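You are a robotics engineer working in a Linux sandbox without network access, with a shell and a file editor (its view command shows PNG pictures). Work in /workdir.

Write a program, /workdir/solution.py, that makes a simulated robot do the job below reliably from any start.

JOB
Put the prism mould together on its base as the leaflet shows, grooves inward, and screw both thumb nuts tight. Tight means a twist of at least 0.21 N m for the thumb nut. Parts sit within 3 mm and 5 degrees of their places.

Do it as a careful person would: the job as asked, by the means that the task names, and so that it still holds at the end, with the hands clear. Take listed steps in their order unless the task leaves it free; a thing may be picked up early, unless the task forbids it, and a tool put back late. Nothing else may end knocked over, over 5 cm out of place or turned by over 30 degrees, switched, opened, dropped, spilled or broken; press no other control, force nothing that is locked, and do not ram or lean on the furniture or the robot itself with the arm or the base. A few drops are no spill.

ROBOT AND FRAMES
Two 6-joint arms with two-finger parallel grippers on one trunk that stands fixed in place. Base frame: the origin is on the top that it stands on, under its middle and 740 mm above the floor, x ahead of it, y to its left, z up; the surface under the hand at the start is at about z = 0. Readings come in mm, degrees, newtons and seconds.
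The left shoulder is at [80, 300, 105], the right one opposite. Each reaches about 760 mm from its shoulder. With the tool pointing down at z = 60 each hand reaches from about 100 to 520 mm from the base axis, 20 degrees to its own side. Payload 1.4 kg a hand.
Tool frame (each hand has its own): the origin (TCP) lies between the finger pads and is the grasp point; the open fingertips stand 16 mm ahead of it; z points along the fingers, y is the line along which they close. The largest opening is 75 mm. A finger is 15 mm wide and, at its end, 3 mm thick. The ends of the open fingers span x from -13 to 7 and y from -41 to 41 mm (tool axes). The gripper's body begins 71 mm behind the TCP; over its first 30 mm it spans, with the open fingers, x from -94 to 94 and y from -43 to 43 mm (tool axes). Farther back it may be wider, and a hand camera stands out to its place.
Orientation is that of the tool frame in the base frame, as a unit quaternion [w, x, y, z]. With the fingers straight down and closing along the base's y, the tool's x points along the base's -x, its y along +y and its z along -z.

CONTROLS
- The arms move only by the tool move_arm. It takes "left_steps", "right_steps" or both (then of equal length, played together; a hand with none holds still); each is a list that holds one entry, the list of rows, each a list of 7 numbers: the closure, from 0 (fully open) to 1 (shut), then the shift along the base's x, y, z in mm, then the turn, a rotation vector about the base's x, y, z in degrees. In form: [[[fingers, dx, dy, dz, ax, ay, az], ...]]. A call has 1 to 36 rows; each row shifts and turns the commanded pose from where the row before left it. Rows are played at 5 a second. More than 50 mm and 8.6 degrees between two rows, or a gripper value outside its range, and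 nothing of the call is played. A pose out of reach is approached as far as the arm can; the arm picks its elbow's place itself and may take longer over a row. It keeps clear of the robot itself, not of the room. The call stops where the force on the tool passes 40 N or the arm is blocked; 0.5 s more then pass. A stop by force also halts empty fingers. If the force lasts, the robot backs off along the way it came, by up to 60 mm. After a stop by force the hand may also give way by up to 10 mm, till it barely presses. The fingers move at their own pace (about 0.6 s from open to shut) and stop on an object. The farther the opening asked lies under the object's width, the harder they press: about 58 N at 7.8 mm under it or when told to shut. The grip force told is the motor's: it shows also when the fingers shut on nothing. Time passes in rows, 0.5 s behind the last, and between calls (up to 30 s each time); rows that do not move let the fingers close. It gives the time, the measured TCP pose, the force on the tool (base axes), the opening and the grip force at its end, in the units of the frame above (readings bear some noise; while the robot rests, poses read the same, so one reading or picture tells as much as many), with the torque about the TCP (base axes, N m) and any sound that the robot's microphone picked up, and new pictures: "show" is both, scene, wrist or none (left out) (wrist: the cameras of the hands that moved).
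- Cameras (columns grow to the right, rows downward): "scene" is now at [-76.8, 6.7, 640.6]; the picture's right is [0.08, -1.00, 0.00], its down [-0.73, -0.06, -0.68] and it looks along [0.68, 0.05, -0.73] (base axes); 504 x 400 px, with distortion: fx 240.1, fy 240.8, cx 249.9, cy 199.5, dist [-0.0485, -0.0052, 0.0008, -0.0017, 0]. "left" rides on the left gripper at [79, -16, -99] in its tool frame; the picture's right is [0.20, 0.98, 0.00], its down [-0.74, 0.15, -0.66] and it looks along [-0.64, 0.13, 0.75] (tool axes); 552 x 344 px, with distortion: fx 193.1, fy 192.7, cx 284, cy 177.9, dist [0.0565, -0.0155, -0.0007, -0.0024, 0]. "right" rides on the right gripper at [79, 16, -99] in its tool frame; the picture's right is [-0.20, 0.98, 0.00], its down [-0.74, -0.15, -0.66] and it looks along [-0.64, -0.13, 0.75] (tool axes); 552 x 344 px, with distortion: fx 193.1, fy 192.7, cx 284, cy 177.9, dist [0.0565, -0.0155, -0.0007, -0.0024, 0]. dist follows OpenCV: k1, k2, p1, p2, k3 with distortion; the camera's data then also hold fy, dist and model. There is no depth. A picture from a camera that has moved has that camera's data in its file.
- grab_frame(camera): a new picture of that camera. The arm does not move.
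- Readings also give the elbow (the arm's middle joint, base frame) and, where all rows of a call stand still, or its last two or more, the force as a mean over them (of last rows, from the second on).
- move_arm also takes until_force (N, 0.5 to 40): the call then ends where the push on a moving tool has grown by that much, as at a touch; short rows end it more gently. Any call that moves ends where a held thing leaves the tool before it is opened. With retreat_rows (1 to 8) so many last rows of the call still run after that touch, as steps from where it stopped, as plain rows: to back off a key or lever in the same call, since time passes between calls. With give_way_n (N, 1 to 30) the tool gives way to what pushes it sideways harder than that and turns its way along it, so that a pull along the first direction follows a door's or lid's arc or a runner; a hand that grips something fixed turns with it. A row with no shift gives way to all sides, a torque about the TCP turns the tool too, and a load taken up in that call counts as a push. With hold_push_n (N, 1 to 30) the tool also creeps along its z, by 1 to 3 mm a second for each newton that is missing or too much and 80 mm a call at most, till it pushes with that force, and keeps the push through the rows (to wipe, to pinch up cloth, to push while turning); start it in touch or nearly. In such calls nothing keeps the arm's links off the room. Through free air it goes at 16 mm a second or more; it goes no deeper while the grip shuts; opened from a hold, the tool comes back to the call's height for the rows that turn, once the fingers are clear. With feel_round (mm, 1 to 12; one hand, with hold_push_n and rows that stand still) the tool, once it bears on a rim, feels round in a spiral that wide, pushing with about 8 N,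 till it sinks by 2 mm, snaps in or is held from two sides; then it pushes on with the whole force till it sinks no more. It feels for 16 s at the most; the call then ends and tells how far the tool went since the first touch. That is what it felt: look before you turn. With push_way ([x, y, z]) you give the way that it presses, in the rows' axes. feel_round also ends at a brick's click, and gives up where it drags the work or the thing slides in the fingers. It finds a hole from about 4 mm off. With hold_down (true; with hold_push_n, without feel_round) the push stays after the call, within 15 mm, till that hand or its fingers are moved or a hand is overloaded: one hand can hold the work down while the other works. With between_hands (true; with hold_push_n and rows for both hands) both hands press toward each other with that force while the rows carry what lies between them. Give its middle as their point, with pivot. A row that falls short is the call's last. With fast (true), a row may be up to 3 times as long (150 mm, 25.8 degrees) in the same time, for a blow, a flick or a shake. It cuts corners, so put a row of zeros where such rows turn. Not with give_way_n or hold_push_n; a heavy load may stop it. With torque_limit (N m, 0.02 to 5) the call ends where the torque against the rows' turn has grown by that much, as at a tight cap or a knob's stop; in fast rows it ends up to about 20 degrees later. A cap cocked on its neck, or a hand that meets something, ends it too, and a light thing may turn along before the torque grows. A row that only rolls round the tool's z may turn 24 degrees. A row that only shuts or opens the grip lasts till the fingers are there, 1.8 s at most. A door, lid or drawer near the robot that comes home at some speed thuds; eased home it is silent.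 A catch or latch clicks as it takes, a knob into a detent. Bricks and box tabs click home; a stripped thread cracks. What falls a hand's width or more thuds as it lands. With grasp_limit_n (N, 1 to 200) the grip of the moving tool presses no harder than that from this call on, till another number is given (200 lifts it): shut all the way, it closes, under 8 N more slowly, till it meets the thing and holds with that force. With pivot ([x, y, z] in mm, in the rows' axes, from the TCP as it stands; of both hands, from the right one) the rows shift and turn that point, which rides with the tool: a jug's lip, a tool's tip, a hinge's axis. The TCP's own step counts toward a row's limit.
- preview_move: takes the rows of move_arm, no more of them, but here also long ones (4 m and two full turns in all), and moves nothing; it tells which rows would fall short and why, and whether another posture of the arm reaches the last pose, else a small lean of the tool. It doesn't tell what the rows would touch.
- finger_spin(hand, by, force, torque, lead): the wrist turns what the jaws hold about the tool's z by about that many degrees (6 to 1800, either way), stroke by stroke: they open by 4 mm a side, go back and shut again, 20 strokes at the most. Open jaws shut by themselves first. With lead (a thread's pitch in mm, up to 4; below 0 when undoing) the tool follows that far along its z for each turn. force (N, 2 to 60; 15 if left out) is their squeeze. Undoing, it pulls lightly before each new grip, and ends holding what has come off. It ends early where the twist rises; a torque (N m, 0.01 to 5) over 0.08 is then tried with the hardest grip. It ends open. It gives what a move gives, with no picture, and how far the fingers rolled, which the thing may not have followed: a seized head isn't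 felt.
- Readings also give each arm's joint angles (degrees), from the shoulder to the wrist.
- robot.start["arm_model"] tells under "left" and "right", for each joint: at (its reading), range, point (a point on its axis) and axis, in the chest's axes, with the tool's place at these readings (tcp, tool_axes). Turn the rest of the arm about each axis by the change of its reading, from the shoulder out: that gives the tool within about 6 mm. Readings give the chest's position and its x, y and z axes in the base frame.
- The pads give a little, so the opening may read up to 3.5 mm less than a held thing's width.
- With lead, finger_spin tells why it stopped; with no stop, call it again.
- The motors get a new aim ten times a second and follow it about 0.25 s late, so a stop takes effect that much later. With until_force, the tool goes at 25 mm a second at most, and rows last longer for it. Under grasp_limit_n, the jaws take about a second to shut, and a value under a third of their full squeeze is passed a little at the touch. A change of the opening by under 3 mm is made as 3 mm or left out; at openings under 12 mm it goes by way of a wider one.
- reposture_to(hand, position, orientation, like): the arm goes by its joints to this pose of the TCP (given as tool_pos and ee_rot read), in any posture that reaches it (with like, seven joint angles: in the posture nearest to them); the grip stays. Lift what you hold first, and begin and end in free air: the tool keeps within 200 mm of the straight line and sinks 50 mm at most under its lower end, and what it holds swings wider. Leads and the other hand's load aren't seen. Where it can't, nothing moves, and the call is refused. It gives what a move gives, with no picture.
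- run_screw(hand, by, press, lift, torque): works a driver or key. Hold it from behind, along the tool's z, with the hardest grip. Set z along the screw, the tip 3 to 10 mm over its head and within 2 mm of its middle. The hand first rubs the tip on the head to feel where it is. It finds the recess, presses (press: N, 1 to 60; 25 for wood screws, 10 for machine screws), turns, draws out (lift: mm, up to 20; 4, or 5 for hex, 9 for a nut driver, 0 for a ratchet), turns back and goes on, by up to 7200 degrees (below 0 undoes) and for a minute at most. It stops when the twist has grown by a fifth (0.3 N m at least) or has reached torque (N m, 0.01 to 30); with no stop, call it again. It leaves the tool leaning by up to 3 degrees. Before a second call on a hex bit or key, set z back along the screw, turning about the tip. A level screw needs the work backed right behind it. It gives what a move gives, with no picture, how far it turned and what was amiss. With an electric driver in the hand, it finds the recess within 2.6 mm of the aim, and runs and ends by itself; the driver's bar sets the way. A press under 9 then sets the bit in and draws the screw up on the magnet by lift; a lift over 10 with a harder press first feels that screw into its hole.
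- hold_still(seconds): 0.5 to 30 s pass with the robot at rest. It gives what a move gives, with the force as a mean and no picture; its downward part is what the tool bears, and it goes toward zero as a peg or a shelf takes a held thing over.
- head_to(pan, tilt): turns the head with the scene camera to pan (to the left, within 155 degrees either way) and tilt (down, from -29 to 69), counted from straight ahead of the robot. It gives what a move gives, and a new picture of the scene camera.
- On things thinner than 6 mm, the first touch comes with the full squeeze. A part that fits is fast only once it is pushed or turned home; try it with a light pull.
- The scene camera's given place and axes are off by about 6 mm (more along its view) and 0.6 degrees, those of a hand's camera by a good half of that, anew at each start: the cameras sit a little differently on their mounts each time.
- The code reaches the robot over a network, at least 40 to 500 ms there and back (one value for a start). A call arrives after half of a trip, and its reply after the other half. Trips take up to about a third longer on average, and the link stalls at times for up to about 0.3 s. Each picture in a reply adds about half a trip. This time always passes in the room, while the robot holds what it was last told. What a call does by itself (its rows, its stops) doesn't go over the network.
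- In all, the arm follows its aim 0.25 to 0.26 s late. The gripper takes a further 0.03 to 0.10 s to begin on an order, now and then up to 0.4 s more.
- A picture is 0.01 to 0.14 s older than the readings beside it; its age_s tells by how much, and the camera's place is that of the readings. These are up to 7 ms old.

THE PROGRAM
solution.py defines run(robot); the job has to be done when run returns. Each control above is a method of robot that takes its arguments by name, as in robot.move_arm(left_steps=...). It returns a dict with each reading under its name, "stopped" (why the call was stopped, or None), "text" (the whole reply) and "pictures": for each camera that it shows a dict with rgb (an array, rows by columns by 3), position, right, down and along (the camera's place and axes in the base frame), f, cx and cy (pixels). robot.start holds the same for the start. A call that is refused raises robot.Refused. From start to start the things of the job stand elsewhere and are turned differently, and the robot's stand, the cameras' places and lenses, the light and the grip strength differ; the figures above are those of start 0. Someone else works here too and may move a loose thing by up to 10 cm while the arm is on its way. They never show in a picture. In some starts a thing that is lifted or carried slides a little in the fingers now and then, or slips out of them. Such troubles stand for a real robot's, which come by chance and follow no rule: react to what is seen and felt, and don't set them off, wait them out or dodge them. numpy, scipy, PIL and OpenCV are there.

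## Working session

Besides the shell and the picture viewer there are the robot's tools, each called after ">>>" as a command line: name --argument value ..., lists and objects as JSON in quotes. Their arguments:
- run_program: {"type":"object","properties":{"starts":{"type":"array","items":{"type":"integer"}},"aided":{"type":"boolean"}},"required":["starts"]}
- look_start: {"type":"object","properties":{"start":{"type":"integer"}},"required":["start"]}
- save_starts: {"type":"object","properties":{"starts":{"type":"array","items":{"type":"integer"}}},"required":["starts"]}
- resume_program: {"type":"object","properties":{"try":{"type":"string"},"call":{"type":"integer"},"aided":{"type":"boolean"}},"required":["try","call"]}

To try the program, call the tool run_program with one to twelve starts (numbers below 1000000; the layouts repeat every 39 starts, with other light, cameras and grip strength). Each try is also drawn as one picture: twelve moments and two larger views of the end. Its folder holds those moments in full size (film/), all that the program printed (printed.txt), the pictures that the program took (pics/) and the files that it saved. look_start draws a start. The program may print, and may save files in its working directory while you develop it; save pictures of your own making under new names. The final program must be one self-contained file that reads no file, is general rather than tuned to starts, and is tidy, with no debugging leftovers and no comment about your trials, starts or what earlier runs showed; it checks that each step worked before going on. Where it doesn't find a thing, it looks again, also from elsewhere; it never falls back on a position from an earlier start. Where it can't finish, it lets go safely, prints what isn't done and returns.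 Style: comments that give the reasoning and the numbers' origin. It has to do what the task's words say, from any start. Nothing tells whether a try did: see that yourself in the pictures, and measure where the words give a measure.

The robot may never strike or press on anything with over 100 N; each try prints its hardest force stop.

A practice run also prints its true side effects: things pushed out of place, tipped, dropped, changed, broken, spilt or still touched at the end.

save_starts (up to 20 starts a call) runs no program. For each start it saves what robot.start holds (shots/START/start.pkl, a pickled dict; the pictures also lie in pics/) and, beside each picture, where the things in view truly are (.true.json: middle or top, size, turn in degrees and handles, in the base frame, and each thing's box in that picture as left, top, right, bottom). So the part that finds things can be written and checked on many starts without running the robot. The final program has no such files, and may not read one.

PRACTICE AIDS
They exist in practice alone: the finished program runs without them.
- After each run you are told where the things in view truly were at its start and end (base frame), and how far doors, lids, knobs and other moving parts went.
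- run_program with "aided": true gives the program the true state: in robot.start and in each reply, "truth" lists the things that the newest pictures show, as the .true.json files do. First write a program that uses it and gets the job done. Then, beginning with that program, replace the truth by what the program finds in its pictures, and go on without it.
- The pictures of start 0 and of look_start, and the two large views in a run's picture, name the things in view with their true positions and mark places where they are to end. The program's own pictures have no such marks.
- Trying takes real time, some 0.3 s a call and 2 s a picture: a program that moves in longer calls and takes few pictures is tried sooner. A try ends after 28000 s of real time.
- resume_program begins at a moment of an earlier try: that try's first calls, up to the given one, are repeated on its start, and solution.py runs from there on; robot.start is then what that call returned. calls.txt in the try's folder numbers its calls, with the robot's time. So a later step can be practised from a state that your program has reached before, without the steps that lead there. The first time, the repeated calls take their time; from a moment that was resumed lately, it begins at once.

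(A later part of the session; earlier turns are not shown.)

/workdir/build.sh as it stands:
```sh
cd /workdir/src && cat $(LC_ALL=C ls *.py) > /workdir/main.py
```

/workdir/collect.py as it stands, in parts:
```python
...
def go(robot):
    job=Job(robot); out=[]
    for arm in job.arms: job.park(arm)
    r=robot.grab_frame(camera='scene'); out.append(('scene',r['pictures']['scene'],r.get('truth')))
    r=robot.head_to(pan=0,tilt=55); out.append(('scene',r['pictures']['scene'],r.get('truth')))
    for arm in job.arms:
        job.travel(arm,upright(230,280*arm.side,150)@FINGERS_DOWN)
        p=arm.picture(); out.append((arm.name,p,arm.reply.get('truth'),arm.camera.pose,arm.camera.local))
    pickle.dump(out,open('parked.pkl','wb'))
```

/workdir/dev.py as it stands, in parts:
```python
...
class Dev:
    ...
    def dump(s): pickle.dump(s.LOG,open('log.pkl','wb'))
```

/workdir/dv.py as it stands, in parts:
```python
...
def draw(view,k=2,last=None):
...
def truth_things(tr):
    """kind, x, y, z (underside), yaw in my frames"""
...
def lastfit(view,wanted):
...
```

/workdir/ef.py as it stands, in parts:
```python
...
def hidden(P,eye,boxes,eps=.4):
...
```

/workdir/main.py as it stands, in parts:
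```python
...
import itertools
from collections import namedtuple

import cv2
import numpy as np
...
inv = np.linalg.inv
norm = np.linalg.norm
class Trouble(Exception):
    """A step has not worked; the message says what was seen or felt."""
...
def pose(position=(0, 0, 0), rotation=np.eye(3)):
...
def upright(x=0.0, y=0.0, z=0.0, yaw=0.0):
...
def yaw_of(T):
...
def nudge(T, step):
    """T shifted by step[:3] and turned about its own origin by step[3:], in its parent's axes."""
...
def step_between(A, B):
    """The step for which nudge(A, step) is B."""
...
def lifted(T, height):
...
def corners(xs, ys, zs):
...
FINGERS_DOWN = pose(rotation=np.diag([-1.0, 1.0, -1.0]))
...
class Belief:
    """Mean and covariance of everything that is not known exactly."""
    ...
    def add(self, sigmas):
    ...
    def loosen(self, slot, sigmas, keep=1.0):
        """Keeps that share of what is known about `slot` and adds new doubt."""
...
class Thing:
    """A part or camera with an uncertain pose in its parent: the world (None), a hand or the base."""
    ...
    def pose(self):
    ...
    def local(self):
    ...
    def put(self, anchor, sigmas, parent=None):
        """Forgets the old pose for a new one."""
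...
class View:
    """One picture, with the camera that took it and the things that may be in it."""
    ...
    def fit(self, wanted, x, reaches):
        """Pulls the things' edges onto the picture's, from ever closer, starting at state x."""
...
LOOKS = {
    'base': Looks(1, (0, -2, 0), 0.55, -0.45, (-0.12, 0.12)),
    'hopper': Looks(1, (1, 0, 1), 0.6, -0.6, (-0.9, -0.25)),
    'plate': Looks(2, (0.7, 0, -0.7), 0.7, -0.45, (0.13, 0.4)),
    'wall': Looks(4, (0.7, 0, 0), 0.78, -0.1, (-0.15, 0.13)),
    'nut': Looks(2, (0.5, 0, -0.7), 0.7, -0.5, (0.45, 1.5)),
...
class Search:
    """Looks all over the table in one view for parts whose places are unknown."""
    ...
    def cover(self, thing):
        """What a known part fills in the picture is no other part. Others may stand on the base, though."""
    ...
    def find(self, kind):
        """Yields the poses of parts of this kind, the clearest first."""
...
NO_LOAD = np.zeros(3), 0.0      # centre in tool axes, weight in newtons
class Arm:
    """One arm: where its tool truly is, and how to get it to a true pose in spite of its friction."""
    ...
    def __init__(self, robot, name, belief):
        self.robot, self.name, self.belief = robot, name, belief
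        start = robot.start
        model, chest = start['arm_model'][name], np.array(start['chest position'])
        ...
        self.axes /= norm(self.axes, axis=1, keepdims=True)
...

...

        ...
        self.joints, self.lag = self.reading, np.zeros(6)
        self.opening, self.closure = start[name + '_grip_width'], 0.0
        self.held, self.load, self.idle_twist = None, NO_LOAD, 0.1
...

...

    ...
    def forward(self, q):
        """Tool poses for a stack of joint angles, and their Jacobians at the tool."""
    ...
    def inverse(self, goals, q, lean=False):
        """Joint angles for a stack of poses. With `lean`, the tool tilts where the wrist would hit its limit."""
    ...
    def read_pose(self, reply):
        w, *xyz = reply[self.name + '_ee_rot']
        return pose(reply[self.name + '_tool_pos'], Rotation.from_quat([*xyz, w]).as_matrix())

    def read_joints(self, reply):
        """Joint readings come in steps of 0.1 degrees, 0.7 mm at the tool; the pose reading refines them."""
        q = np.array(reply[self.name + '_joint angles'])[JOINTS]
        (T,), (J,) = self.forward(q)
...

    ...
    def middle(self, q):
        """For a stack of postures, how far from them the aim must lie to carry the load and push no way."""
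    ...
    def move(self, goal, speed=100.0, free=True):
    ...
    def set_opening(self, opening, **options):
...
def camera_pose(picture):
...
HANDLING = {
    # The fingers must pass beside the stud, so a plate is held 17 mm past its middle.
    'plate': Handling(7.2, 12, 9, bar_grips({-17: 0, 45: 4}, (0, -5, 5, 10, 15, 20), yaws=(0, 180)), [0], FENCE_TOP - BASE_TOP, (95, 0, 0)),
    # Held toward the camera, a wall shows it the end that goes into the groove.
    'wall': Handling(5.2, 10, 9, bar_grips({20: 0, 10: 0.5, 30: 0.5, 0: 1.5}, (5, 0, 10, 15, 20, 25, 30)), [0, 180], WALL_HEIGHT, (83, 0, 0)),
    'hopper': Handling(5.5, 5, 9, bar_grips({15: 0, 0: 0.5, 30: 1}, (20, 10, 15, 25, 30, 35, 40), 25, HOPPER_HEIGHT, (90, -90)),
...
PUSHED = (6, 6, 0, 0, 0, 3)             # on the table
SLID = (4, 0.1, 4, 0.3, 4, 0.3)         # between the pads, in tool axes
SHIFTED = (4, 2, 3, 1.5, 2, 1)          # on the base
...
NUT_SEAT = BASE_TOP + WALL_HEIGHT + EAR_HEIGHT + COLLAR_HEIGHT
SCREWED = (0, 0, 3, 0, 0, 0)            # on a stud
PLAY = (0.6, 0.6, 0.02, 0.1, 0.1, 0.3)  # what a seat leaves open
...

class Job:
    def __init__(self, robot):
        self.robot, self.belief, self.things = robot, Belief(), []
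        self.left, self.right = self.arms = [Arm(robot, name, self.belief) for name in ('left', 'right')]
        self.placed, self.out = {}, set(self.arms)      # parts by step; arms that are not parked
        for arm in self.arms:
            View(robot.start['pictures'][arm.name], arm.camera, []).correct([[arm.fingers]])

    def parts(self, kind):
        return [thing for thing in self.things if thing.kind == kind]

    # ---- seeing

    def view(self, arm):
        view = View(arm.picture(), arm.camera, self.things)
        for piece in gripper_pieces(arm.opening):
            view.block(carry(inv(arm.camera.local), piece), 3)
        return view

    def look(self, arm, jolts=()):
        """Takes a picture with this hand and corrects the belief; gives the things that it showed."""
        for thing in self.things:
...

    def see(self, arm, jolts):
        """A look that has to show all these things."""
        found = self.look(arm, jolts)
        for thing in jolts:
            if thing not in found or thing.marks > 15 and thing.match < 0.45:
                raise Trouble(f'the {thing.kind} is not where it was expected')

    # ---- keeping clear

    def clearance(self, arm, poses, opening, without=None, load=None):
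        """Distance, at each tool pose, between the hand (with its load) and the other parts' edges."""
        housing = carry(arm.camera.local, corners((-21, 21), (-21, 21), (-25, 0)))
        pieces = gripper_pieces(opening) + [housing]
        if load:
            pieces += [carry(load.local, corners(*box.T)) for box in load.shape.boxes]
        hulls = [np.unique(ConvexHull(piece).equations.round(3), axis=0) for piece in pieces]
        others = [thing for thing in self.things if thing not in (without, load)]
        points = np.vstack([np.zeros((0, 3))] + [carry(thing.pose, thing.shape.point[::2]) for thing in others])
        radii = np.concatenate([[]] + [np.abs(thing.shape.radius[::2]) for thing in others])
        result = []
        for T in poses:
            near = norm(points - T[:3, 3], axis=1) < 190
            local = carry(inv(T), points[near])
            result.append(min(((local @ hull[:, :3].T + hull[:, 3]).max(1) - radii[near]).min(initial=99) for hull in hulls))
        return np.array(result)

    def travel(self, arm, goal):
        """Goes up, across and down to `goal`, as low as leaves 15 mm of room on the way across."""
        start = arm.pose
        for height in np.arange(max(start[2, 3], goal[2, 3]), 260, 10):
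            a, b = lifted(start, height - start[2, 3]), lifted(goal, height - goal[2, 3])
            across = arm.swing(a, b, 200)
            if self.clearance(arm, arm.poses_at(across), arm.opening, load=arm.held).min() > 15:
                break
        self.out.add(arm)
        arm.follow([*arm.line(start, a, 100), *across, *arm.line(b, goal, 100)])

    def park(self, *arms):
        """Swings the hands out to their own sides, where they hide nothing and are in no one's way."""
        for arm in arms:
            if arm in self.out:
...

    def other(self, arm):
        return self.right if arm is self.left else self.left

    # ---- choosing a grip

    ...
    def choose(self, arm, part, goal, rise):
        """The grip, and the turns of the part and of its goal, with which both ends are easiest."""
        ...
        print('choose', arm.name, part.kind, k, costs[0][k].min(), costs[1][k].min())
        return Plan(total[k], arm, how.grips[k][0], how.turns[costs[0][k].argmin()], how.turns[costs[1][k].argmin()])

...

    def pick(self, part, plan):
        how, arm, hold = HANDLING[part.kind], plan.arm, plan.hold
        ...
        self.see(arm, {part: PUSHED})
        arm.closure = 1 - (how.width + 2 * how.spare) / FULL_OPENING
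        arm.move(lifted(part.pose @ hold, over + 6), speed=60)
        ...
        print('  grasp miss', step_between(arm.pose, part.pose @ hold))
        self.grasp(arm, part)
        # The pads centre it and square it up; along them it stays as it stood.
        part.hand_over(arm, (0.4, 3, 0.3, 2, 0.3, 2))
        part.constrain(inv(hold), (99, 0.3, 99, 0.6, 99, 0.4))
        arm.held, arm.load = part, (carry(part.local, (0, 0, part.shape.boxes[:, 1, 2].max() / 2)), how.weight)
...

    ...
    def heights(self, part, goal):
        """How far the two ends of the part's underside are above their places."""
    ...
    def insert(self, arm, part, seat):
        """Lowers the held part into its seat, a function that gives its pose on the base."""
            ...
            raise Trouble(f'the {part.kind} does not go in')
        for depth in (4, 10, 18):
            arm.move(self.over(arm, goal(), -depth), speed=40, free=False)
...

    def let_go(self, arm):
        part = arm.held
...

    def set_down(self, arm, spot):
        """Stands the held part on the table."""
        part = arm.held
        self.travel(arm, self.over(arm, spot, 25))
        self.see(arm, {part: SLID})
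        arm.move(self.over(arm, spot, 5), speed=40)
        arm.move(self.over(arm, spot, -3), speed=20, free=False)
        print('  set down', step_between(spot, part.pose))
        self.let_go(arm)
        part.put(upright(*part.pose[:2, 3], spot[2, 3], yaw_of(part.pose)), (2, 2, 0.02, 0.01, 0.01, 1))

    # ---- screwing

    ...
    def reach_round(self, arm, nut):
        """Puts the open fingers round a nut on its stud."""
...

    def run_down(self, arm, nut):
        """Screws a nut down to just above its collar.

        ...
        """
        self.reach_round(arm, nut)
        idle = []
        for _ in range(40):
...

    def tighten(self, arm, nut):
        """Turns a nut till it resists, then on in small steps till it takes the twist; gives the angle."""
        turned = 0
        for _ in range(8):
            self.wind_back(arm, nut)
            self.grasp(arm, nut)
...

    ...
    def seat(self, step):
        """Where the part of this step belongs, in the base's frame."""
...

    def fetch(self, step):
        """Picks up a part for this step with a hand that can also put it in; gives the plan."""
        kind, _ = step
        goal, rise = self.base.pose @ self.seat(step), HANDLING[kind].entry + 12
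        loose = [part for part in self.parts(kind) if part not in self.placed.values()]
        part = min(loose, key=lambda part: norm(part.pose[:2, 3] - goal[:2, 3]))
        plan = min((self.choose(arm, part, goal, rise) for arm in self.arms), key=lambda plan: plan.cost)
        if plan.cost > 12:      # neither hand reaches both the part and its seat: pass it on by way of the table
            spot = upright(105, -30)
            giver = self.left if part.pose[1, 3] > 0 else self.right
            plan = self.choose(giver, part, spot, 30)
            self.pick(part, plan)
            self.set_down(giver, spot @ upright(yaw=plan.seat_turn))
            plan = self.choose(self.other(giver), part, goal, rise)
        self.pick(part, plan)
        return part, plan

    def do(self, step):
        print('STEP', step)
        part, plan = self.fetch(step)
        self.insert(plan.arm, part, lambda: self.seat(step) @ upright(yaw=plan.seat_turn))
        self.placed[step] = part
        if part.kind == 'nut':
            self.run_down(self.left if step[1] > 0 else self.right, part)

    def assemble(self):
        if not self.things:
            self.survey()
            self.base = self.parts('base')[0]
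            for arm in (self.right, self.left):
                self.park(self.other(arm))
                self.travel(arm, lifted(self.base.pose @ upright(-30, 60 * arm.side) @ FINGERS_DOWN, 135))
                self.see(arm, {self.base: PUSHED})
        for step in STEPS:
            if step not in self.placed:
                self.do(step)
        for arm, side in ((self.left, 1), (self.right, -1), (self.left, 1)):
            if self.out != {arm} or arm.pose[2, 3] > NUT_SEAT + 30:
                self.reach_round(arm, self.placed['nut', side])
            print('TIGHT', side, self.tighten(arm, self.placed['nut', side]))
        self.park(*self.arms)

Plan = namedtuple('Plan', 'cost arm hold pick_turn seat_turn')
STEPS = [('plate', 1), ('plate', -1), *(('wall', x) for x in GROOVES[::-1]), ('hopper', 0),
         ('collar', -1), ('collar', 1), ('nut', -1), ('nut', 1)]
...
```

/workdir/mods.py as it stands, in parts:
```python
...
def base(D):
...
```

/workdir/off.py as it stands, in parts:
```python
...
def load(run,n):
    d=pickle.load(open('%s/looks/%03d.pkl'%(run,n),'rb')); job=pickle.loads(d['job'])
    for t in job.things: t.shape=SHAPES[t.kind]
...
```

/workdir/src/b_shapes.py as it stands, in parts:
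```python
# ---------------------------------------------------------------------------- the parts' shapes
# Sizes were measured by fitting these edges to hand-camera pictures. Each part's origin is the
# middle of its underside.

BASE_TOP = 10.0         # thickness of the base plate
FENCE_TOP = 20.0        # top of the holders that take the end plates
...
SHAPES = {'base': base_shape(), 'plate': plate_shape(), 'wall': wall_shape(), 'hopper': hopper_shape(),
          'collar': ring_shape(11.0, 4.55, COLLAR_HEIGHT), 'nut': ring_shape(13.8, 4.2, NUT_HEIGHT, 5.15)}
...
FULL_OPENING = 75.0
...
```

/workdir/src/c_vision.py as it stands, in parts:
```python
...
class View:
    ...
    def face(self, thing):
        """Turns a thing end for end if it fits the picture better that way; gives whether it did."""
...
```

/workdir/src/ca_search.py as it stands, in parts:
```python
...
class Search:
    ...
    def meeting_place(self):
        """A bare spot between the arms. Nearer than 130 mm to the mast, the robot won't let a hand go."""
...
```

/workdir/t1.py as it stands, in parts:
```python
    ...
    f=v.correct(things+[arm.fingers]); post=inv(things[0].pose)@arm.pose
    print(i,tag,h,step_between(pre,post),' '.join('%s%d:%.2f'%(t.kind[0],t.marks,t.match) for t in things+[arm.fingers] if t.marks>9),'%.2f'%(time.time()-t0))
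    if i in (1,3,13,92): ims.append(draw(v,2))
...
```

```bash
cd /workdir && python - <<'E'
p='src/f_job.py'; s=open(p).read()
def rep(a,b,new):
    global s
    i=s.index(a); j=s.index(b,i); s=s[:i]+new+s[j:]
rep('class Job:','    # ---- seeing','''class Job:
    def __init__(self, robot):
        self.robot, self.belief = robot, Belief()
        self.left, self.right = self.arms = [Arm(robot, name, self.belief) for name in ('left', 'right')]
        self.scene = Thing(self.belief, 'camera', camera_pose(robot.start['pictures']['scene']), (5, 4, 5, 0.4, 0.4, 0.4))
        self.parts = [Thing(self.belief, kind, np.eye(4), np.zeros(6)) for kind in LOOKS for _ in range(LOOKS[kind].count)]
        self.base, self.lost = self.parts[0], set(self.parts)
        self.placed, self.origins = {}, {}      # the parts by their steps; where each was taken from
        self.out, self.meeting_place = set(self.arms), None       # the arms that are not parked
        for arm in self.arms:
            View(robot.start['pictures'][arm.name], arm.camera, []).correct([[arm.fingers]])

    @property
    def things(self):
        """The parts whose places are known."""
        return [part for part in self.parts if part not in self.lost and part.parent not in self.lost]

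    def other(self, arm):
        return self.right if arm is self.left else self.left

''')
s=s.replace('''    def other(self, arm):
        return self.right if arm is self.left else self.left

    # ---- choosing''','''    # ---- choosing''')
rep('    def see(self','    # ---- keeping clear','''    def see(self, arm, jolts):
        """A look that has to show all these things."""
        found = self.look(arm, jolts)
        for thing in jolts:
            if thing not in found or thing.marks > 15 and thing.match < 0.45:
                if thing.parent is self.base and thing not in self.placed.values():
                    self.lost.add(thing)
                raise Trouble(f'the {thing.kind} is not where it was expected')

    def search(self, view):
        """Takes up those of the lost parts that this view shows."""
        search, b = Search(view), self.belief
        search.cover(self.things)
        for kind in LOOKS:
            for part, T in zip([part for part in self.parts if part in self.lost and part.kind == kind], search.find(kind)):
                if part is self.base:       # it looks the same both ways round, but the parts on it are counted from one end
                    T = T @ upright(yaw=180 * (T[:3, 0] @ part.pose[:3, 0] < 0))
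                elif self.base not in self.lost and (np.abs((inv(self.base.pose) @ T)[:2, 3]) < BASE_SIZE).all():
                    T = lifted(T, BASE_TOP - T[2, 3])
                self.lost.remove(part)
                view.things = self.things
                part.put(T, (4, 4, 0, 0, 0, 2))
                if kind == 'plate':
                    view.face(part)
                # Fitted from a wide doubt, its place gets tied to the camera's error.
                b.loosen(part.slot, (15, 15, 0.02 if part is self.base else 0.3, 0.01, 0.01, 0))
                b.x, b.P = view.fit([part], b.x, (2.5, 2))[:2]
                b.loosen(part.slot, (1.5, 1.5, 0, 0, 0, 0.7))
                search.cover(self.things)
                print('found', kind, part.pose[:3, 3], round(yaw_of(part.pose), 1))
        return search

    def survey(self):
        """Finds all loose parts afresh, with the arms out of the way; the hands look for what stays hidden."""
        self.park(*self.arms)
        self.lost |= {part for part in self.parts if part.parent is None}
        picture = self.robot.grab_frame(camera='scene')['pictures']['scene']
        self.meeting_place = self.search(View(picture, self.scene, self.things)).meeting_place()
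        for arm in self.arms:
            if self.base not in self.lost:      # the base's known shape shows how far the arm's readings are off
                self.look_from(arm, self.base.pose @ upright(-30, 60 * arm.side))
                self.see(arm, {self.base: PUSHED})
        for pan, arm in itertools.product((0, -45, 45, -75), self.arms):
            if self.lost:
                self.look_from(arm, self.beside(arm, pan))
                self.look(arm)
                self.search(self.view(arm))
        if self.lost:
            raise Trouble('not found: ' + ', '.join(sorted(part.kind for part in self.lost)))

    def look_from(self, arm, spot):
        self.park(self.other(arm))
        arm.closure = 0.0
        self.travel(arm, lifted(spot, 135) @ FINGERS_DOWN)

''')
rep('    def park(self','    # ---- choosing','''    def beside(self, arm, pan):
        """A spot on the table near the arm's foot, turned outward by `pan` from straight ahead."""
        return pose(arm.points[0] * (1, 1, 0)) @ upright(yaw=pan * arm.side) @ upright(215)

    def park(self, *arms):
        """Swings the hands out to their own sides, where they hide little and are in no one's way."""
        for arm in arms:
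            if arm in self.out:
                self.travel(arm, lifted(self.beside(arm, 45), 135) @ FINGERS_DOWN)
                self.out.remove(arm)

''')
s=s.replace("points = np.vstack([np.zeros((0, 3))] + [carry","points = np.vstack([MAST] + [carry").replace("radii = np.concatenate([[]] + [np.abs","radii = np.concatenate([np.full(len(MAST), 55.0)] + [np.abs")
s=s.replace("SCREWED = (0,","MAST = corners([0], [0], range(0, 300, 20))     # the robot keeps its hands about 55 mm from this line\nSCREWED = (0,")
rep('    def pick(self','        arm.closure = 1 - (how.width + 2 * how.spare)','''    def hover(self, part, plan):
        """Goes over a part and finds it from close by. Gives False if it faces the other way than planned."""
        arm, b = plan.arm, self.belief
        part.anchor = part.anchor @ upright(yaw=plan.pick_turn)
        self.park(self.other(arm))
        arm.closure = 0.0
        self.travel(arm, lifted(part.pose @ plan.hold, plan.over + 35))
        if part.kind in ('plate', 'wall'):      # pushed lengthwise, most of its edges would still match
            along = np.r_[25 * part.local[:2, 0], np.zeros(4)]
            b.P[part.slot, part.slot] += np.outer(along, along)
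        self.see(arm, {part: PUSHED})
        return not (part.kind == 'plate' and self.view(arm).face(part))

    def pick(self, part, plan):
        how, arm, hold, over = HANDLING[part.kind], plan.arm, plan.hold, plan.over
''')
s=s.replace('''        self.grasp(arm, part)
        # The pads centre''','''        self.grasp(arm, part)
        if part.parent is None:
            self.origins[part] = part.pose
        # The pads centre''')
s=s.replace('''        return Plan(total[k], arm, how.grips[k][0], how.turns''','''        over = part.shape.boxes[:, 1, 2].max() - how.grips[k][0][2, 3] + 16
        return Plan(total[k], arm, how.grips[k][0], over, how.turns''')
s=s.replace("Plan = namedtuple('Plan', 'cost arm hold pick_turn seat_turn')","# `over` is the lift from the grip that puts the fingertips level with the part's top.\nPlan = namedtuple('Plan', 'cost arm hold over pick_turn seat_turn')")
rep('        for depth in (4, 10, 18):','    def let_go','''        if not self.lower(arm, goal()):
            raise Trouble(f'the {part.kind} does not go down to its seat')
        self.belief.loosen(self.base.slot, (0.5, 0.5, 0, 0, 0, 0.2))
        self.let_go(arm)
        part.put(seat(), PLAY, self.base)
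        self.see(arm, {self.base: PUSHED, part: SHIFTED})
        miss = step_between(seat(), part.local)
        print('  placed', miss, part.match)
        if norm(miss[:2]) > 3 or abs(miss[2]) > 3.5 or norm(miss[3:]) > 5:
            raise Trouble(f'the {part.kind} does not sit in its place')

    def lower(self, arm, goal):
        """Lets the held part down till it stands at its goal. The soft arm presses with 0.7 N per mm beyond it."""
        part = arm.held
        for depth in (4, 10, 18):
            arm.move(self.over(arm, goal, -depth), speed=40, free=False)
            print('  down', self.heights(part, goal), step_between(goal, part.pose), arm.reply[arm.name + '_force'])
            if self.heights(part, goal).max() < 2:
                return True
        return self.heights(part, goal).max() < 5

''')
rep('    def set_down(self','    # ---- screwing','''    def set_down(self, arm, spot):
        """Stands the held part on the table."""
        part = arm.held
        self.travel(arm, self.over(arm, spot, 25))
        self.look(arm, {part: SLID})
        arm.move(self.over(arm, spot, 6), speed=40)
        self.lower(arm, spot)
        self.let_go(arm)
        part.put(upright(*part.pose[:2, 3], spot[2, 3], yaw_of(part.pose)), (2, 2, 0.02, 0.01, 0.01, 1))

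''')
i=s.index('    def fetch(self'); j=s.index('# `over` is the lift')
s=s[:i]+'''    def fetch(self, step):
        """Picks up a part for this step with a hand that can also put it in; gives the plan."""
        kind, _ = step
        goal, rise = self.base.pose @ self.seat(step), HANDLING[kind].entry + 12
        loose = [part for part in self.things if part.kind == kind and part not in self.placed.values()]
        part = min(loose, key=lambda part: norm(part.pose[:2, 3] - goal[:2, 3]))
        for _ in range(3):
            plan = min((self.choose(arm, part, goal, rise) for arm in self.arms), key=lambda plan: plan.cost)
            direct = plan.cost < 12
            if not direct and kind in ('collar', 'nut') and norm((part.pose - self.meeting_place)[:2, 3]) > 30:
                # Neither hand reaches both the part and its seat, so it is passed on by way of the table.
                plan = min((self.choose(arm, part, self.meeting_place, 30) for arm in self.arms), key=lambda plan: plan.cost)
                self.hover(part, plan)
                self.pick(part, plan)
                self.set_down(plan.arm, self.meeting_place @ upright(yaw=plan.seat_turn))
            elif plan.cost > 60:
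                break
            elif self.hover(part, plan):
                self.pick(part, plan)
                return part, plan
        raise Trouble(f'no hand can take the {kind} to its place')

    def place(self, step):
        print('STEP', step)
        part, plan = self.fetch(step)
        self.insert(plan.arm, part, lambda: self.seat(step) @ upright(yaw=plan.seat_turn))
        self.placed[step] = part

    def recover(self):
        """Empties the hands and takes them up out of the way."""
        for arm in self.arms:
            part = arm.held
            if part and arm.opening > HANDLING[part.kind].width - 4.5:
                self.set_down(arm, self.origins[part])
            elif part:
                part.put(part.pose, np.zeros(6))
                self.lost.add(part)
                arm.held, arm.load = None, NO_LOAD
            elif arm.closure == 1:
                arm.set_opening(min(arm.opening + 16, FULL_OPENING))
            if arm in self.out:
                arm.move(lifted(arm.pose, max(125 - arm.pose[2, 3], 5)), speed=60)

    def persist(self, action):
        """Does a step; after a trouble it looks at everything afresh and tries again."""
        for attempt in range(6):
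            try:
                if attempt or self.lost:
                    self.recover()
                    self.survey()
                return action()
            except (Trouble, self.robot.Refused) as trouble:
                print('Trouble:', trouble)
        raise Trouble('six attempts have failed')

    def tighten_both(self):
        """Tightening the second nut may ease the first, so that is tried again."""
        for arm in (self.left, self.right, self.left):
            print('TIGHT', arm.name, self.tighten(arm, self.placed['nut', arm.side]))

    def steps(self):
        for step in STEPS:
            yield f'put the {step[0]} at {step[1]} in its place', partial(self.place, step)
            if step[0] == 'nut':
                yield f'screw the nut at {step[1]} down', partial(self.run_down, step[1])
        yield 'tighten both nuts', self.tighten_both

    def assemble(self):
        steps = list(self.steps())
        try:
            while steps:
                self.persist(steps[0][1])
                steps.pop(0)
        except Trouble:
            print('Not done:', '; '.join(name for name, _ in steps))
        for _ in range(3):
            try:
                self.recover()
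                return self.park(*self.arms)
            except (Trouble, self.robot.Refused) as trouble:
                print('Trouble:', trouble)


'''+s[j:]
s=s.replace('''    def run_down(self, arm, nut):''','''    def run_down(self, side):''').replace('''        self.reach_round(arm, nut)
        idle = []''','''        arm, nut = self.left if side > 0 else self.right, self.placed['nut', side]
        self.reach_round(arm, nut)
        idle = []''')
s=s.replace('''        turned = 0
        for _ in range(8):''','''        turned = 0
        self.reach_round(arm, nut)
        for _ in range(8):''')
open(p,'w').write(s)
p='src/a_geometry.py'; s=open(p).read()
s=s.replace("from collections import namedtuple\n","from collections import namedtuple\nfrom functools import partial\n")
open(p,'w').write(s)
p='src/b_shapes.py'; s=open(p).read()
s=s.replace("BASE_TOP = 10.0 ","BASE_SIZE = 107.5, 135.0        # half its length and width\nBASE_TOP = 10.0 ")
open(p,'w').write(s)
E
cat > devrun.py <<'E'
"""dev wrapper: logging, truth"""
import main, pickle, time, traceback, re, os, copy, sys, io, builtins
from main import *
from dv import *
LOG=[None]; OUT=[]
def log(*a):
    s=' '.join(map(str,a)); LOG[0].write(s+'\n'); LOG[0].flush()
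    if re.match('Trouble|Not done|Traceback',s): builtins.print('c%d'%JOB[0].robot.n,s[:150] if s[:5]!='Trace' else s[-500:])
main.print=log
class Rec:
    def __init__(s,r): s._r=r; s.start=r.start; s.Refused=r.Refused; s.n=0; s.truth=r.start.get('truth'); s.t=0; s.log=[]
    def __getattr__(s,k):
        f=getattr(s._r,k)
        def g(**kw):
            r=f(**kw); s.n+=1; s.t=r.get('t',s.t)
            if r.get('truth'): s.truth=r['truth']
            s.log.append((k,kw,{a:b for a,b in r.items() if a!='pictures'}))
            t=[l for l in r['text'].split('\n') if not re.match(r'(t:|left_|right_|chest|head|left joints|right joints|picture|truth|stops so far)',l)]
            if t and k!='grab_frame': log('   TEXT',s.n,k,str(t)[:400])
            return r
        return g
N=[0]; JOB=[None]
class P(pickle.Pickler):
    def persistent_id(s,o):
        if isinstance(o,Rec): return 'robot'
        if isinstance(o,Shape):
            for k,v in SHAPES.items():
                if v is o: return k
        if isinstance(o,dict) and 'rgb' in o and 'along' in o: return 'none'
class U(pickle.Unpickler):
    robot=None
    def persistent_load(s,k): return s.robot if k=='robot' else SHAPES.get(k)
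def snapshot(job):
    f=io.BytesIO(); P(f).dump(job); return f.getvalue()
def restore(b,robot=None):
    u=U(io.BytesIO(b)); u.robot=robot; return u.load()
_correct=View.correct
def correct(self,groups,*a,**k):
    job=JOB[0]; wanted=[t for g in groups for t in g]
    if job is None: return _correct(self,groups,*a,**k)
    n=N[0]; N[0]+=1; arm=self.camera.parent; ix=lambda t: job.parts.index(t) if t in job.parts else -1
    pickle.dump(dict(job=snapshot(job),arm=arm and arm.name,ids=[[ix(t) for t in g] for g in groups],jolts={ix(t):j for t,j in dict((a and a[0]) or {}).items()},rgb=cv2.imencode('.png',self.rgb)[1],focal=self.focal,centre=self.centre,dist=self.dist,call=job.robot.n,truth=job.robot.truth),open('looks/%03d.pkl'%n,'wb'))
    pre=self.camera.pose; f=_correct(self,groups,*a,**k); d=step_between(pre,self.camera.pose)
    if wanted:
        self.last=lastfit(self,wanted); cv2.imwrite('looks/%03d.jpg'%n,draw(self,2)[...,::-1],[1,90])
    log('    [%d c%d t%.0f %s] %s | %s'%(n,job.robot.n,job.robot.t,arm.name[0] if arm else 's',d.round(1),' '.join('%s%d:%.2f'%(t.kind[0].upper() if t.parent is arm else t.kind[0],t.marks,t.match) for t in wanted if t.marks>9)))
    return f
View.correct=correct
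_persist=Job.persist; K=[0]
def persist(self,action):
    pickle.dump(dict(job=snapshot(self),call=self.robot.n),open('looks/step_%d.pkl'%K[0],'wb')); log('CALL',self.robot.n,'t',self.robot.t,'step',K[0]); K[0]+=1
    _persist(self,action)
    log('   truth',[t for t in truth_things(self.robot.truth or []) if t[0]=='base' or abs(t[2]-60)<150])
Job.persist=persist
def go(robot,body=None,resume=None):
    os.makedirs('looks',exist_ok=True); r=Rec(robot); t0=time.time(); LOG[0]=open('dev.txt','w')
    try:
        if resume:
            d=pickle.load(open(resume,'rb')); job=restore(d['job'],r); r.n=d['call']
        else: job=Job(r)
        JOB[0]=job; (body or Job.assemble)(job)
    except Exception: log(traceback.format_exc())
    pickle.dump(r.log,open('log.pkl','wb'))
    log('real s',time.time()-t0,'cpu',time.process_time())
E
cat > mock.py <<'E'
"""dry run against a crude robot, to catch slips of the pen"""
import main,pickle,numpy as np,devrun,os,sys,json
from main import *
S=sys.argv[1] if len(sys.argv)>1 else '19'
st=pickle.load(open(f'shots/{S}/start.pkl','rb'))
pk=pickle.load(open(f'runs/017_start{S}/parked.pkl','rb'))
class R:
    Refused=RuntimeError
    def __init__(s):
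        s.start=dict(st); s.start['pictures']=dict(st['pictures'],scene=pk[0][1]); s.arms={n:Arm(s,n,Belief()) for n in('left','right')}; s.q={n:a.reading for n,a in s.arms.items()}; s.w={n:75 for n in s.q}; s.tw=0
    def reply(s):
        r=dict(s.start); r.update(stopped=None,text='')
        for n,a in s.arms.items():
            rd=(s.q[n]+Arm.FLEX*a.aim)/(1+Arm.FLEX); T=a.forward(rd)[0][0]; q=np.insert(rd,2,0); x,y,z,w=Rotation.from_matrix(T[:3,:3]).as_quat()
            r[n+'_tool_pos']=T[:3,3]; r[n+'_ee_rot']=[w,x,y,z]; r[n+'_joint angles']=q.tolist(); r[n+'_grip_width']=s.w[n]; r[n+'_torque']=[0,0,s.tw]
        return r
    def grab_frame(s,camera): return s.reply()
    def move_arm(s,show=None,**k):
        for n,a in s.arms.items():
            rows=k.get(n+'_steps',[[]])[0]
            if rows: s.tw=s.tw+.15 if len(rows)==2 and abs(rows[0][6])>1 else 0
            for row in rows:
                a.aim=a.inverse(nudge(a.forward(a.aim)[0][0],np.array(row[1:]))[None],a.aim)[0]
                A=devrun.JOB[0].arms[n=='right']; mid=a.aim-A.middle(s.q[n])[0]+A.band[:,0]; f=np.array(Arm.FRICTION)
                s.q[n]=np.clip(s.q[n],mid-f,mid+f); s.w[n]=max(75*(1-row[0]),W[0])
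        return s.reply()
W=[0]
_g=Job.grasp
def grasp(self,arm,part,*a): W[0]=HANDLING[part.kind].width; _g(self,arm,part,*a)
Job.grasp=grasp
def correct(s,g,j=(),**k):
    for t in sum(g,[]): t.match=1
    return sum(g,[])
View.correct=correct
_f=View.face
View.face=lambda s,t: _f(s,t) if s.camera.parent is None else False
os.makedirs('/tmp/m',exist_ok=True); os.chdir('/tmp/m'); devrun.go(R())
E
sh build.sh; time python mock.py 19; grep -v "inch\|align\|stroke\|   w \|closed" /tmp/m/dev.txt | grep "found\|face\|choose\|STEP\|TIGHT\|real" | cut -c1-120
```

```text
found base [331.63  54.07  -0.  ] -0.5
found hopper [ 404.06 -278.7     4.  ] -0.1
      face 41.6 45.5
found plate [ 242.57 -277.71    3.97] -90.4
      face 38.7 45.9
found plate [246.02 333.26   4.  ] -90.1
found wall [346.96 336.84   4.01] 90.1
found wall [296.78 329.65   3.99] 89.7
found wall [397.04 328.73   4.02] 90.2
found wall [455.22 301.93   4.03] 95.1
found nut [ 171.45 -345.75   -0.01] -0.1
found nut [ 288.05 -379.74    3.99] -0.0
found collar [ 288.52 -243.98    4.  ] 0.1
found collar [ 288.79 -178.79    3.99] 0.1
STEP ('plate', 1)
choose left plate 0 0.8138981633456328 0.25520902453056493
choose right plate 13 1093.0964912276363 4.475292698101473
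STEP ('plate', -1)
choose left plate 12 1094.5982531851025 1.9467940675886244
choose right plate 12 0.6541954551138714 0.3940709831160069
STEP ('wall', 75.0)
choose left wall 0 0.8377304622888263 0.5362654254202203
choose right wall 3 1093.1554004761865 0.4460678691522255
STEP ('wall', 25.0)
choose left wall 0 0.8382053990690257 0.49274876692829855
choose right wall 2 1093.1320840376661 0.3941137965859629
STEP ('wall', -25.0)
choose left wall 0 0.8041449773377215 0.43993819433338804
choose right wall 0 1093.0744557766125 0.33453119371200807
STEP ('wall', -75.0)
choose left wall 0 0.8097716544728886 0.37573872132329816
choose right wall 0 1093.0858194601772 0.27659848379834306
STEP ('hopper', 0)
choose left hopper 0 1093.2893113165408 2.2362828943766475
choose right hopper 21 0.9200028240401188 2.1140270705050592
STEP ('collar', -1)
choose left collar 2 0.04389221703828781 1.7798862474562234
choose right collar 0 0.018521423362152303 1.9599741594662459
STEP ('collar', 1)
choose left collar 0 1093.0337318331901 1.0433784534078776
choose right collar 0 0.030876546791926418 1093.0046058346802
choose left collar 0 1093.0337318331901 0.02905067196442017
choose right collar 0 0.030876546791926418 0.029019985801283527
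choose left collar 0 0.028904370420829616 1.0433784683779483
choose right collar 0 0.02922556744195214 1093.0026078910314
STEP ('nut', -1)
choose left nut 0 1093.0035982375728 76.23043572990147
choose right nut 0 0.0060368175656108644 1.0377712737640676
STEP ('nut', 1)
choose left nut 0 1093.035834342753 0.16838171534451463
choose right nut 0 0.017245255938590418 1093.0112850719242
choose left nut 0 1093.035834342753 0.029048391557374053
choose right nut 0 0.017245255938590418 0.029021281729225024
choose left nut 0 0.02905240859113868 0.16840897897914764
choose right nut 0 0.029022667770154175 1093.0017793254945
TIGHT left 208.12558543794603
TIGHT right 210.91126234326055
TIGHT left 208.12558515374204
real s 14.631325483322144 cpu 18.587030903
real	0m15.493s
user	0m18.428s
sys	0m0.229s
```

```bash
cd /workdir && cat > mock2.py <<'E'
"""plans for all layouts"""
import sys,re
src=open('mock.py').read()
src=src.replace("pk=pickle.load(open(f'runs/017_start{S}/parked.pkl','rb'))","pk=pickle.load(open('runs/017_start19/parked.pkl','rb'))\nfrom dv import truth_things\ntr=truth_things(json.load(open(f'shots/{S}/pics/000_scene.true.json'))['things'])+[('nut',167,-347,0,0)]")
src=src.replace("os.makedirs('/tmp/m'","""
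class SS:
    def meeting_place(s): return upright(135,-60)
def search(self,view):
    for k,x,y,z,a in tr:
        for p in [p for p in self.parts if p in self.lost and p.kind==k][:1]: p.put(upright(x,y,z,a),np.zeros(6)); self.lost.remove(p)
    return SS()
Job.search=search
C=[]
_p=Job.pick
def pick(self,part,plan): C.append('%s%s%.0f'%(part.kind[0],plan.arm.name[0].upper(),plan.cost)); _p(self,part,plan)
Job.pick=pick
_a=Job.arc
A={}
def arc(self,arm,nut,step=7.5): p=_a(self,arm,nut,step); A[arm.name[0]]=len(p)*step; return p
Job.arc=arc
os.makedirs('/tmp/m'""").replace("'/tmp/m'","'/tmp/m'+S")+"\nprint(S,tr[0][1:],' '.join(C),A)"
exec(src)
E
export OMP_NUM_THREADS=1 OPENBLAS_NUM_THREADS=1; echo 20 18 15 22 27 30 9 14 26 35 21 16 | tr ' ' '\n' | xargs -P2 -n1 python mock2.py
```

```text
(no output)
```

```bash
cd /tmp; for s in 20 18 15 22 27 30 9 14 26 35 21 16; do tail -n1 m$s/dev.txt; done
```

```text
20 (363.0, 43.0, 0.0, -3.0) pL1 pR1 wL2 wL1 wL1 wL1 hR3 cR3 cR0 cL2 nR2 nR0 nL1 {'r': 240.0, 'l': 240.0}
18 (359.0, 44.0, 0.0, -4.0) pL1 pR1 wL2 wL1 wL1 wL1 hR3 cR2 cR0 cL2 nR1 nR0 nL1 {'r': 240.0, 'l': 240.0}
15 (347.0, 81.0, 0.0, 5.0) pL1 pR1 wL1 wL1 wL1 wL1 hR3 cR3 cR0 cL1 nR4 nR0 nL0 {'r': 105.0, 'l': 242.5}
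22 (264.0, 89.0, 0.0, -7.0) pL1 pR1 wL1 wL1 wL1 wL1 hR3 cR2 cL4 nR1 nR0 nL0 {'r': 242.5, 'l': 247.5}
27 (344.0, 29.0, 0.0, -4.0) pL1 pR1 wL2 wL1 wL1 wL1 hR3 cR2 cR0 cL2 nR1 nR0 nL1 {'r': 242.5, 'l': 242.5}
30 (277.0, 91.0, 0.0, -9.0) pL1 pR1 wL1 wL1 wL1 wL1 hR3 cR2 cL4 nR1 nR0 nL0 {'r': 240.0, 'l': 245.0}
9 (268.0, 83.0, 0.0, -5.0) pL1 pR1 wL1 wL1 wL1 wL1 hR3 cR2 cL4 nR1 nR0 nL0 {'r': 240.0, 'l': 247.5}
14 (323.0, 77.0, 0.0, -3.0) pL1 pR1 wL1 wL1 wL1 wL1 hR3 cR2 cR0 cL1 nR1 nR0 nL0 {'r': 240.0, 'l': 245.0}
26 (271.0, 80.0, 0.0, -5.0) pL1 pR1 wL2 wL1 wL1 wL1 hR3 cR2 cL4 nR1 nR0 nL0 {'r': 242.5, 'l': 247.5}
35 (303.0, 55.0, 0.0, -1.0) pL1 pR1 wL1 wL1 wL1 wL1 hR3 cR2 cR0 cL1 nR1 nR0 nL0 {'r': 242.5, 'l': 242.5}
21 (350.0, 49.0, 0.0, 2.0) pL1 pR1 wL2 wL1 wL1 wL1 hR3 cR3 cR0 cL1 nR1 nR0 nL0 {'r': 240.0, 'l': 242.5}
16 (311.0, 37.0, 0.0, -6.0) pL1 pR1 wL1 wL1 wL1 wL1 hR3 cR2 cR0 cL1 nR1 nR0 nL0 {'r': 242.5, 'l': 242.5}
```

```bash
cd /workdir && cat > solution.py <<'E'
import sys; sys.path.insert(0,'/workdir')
import devrun
def run(robot): devrun.go(robot)
E
```

```text
(no output)
```

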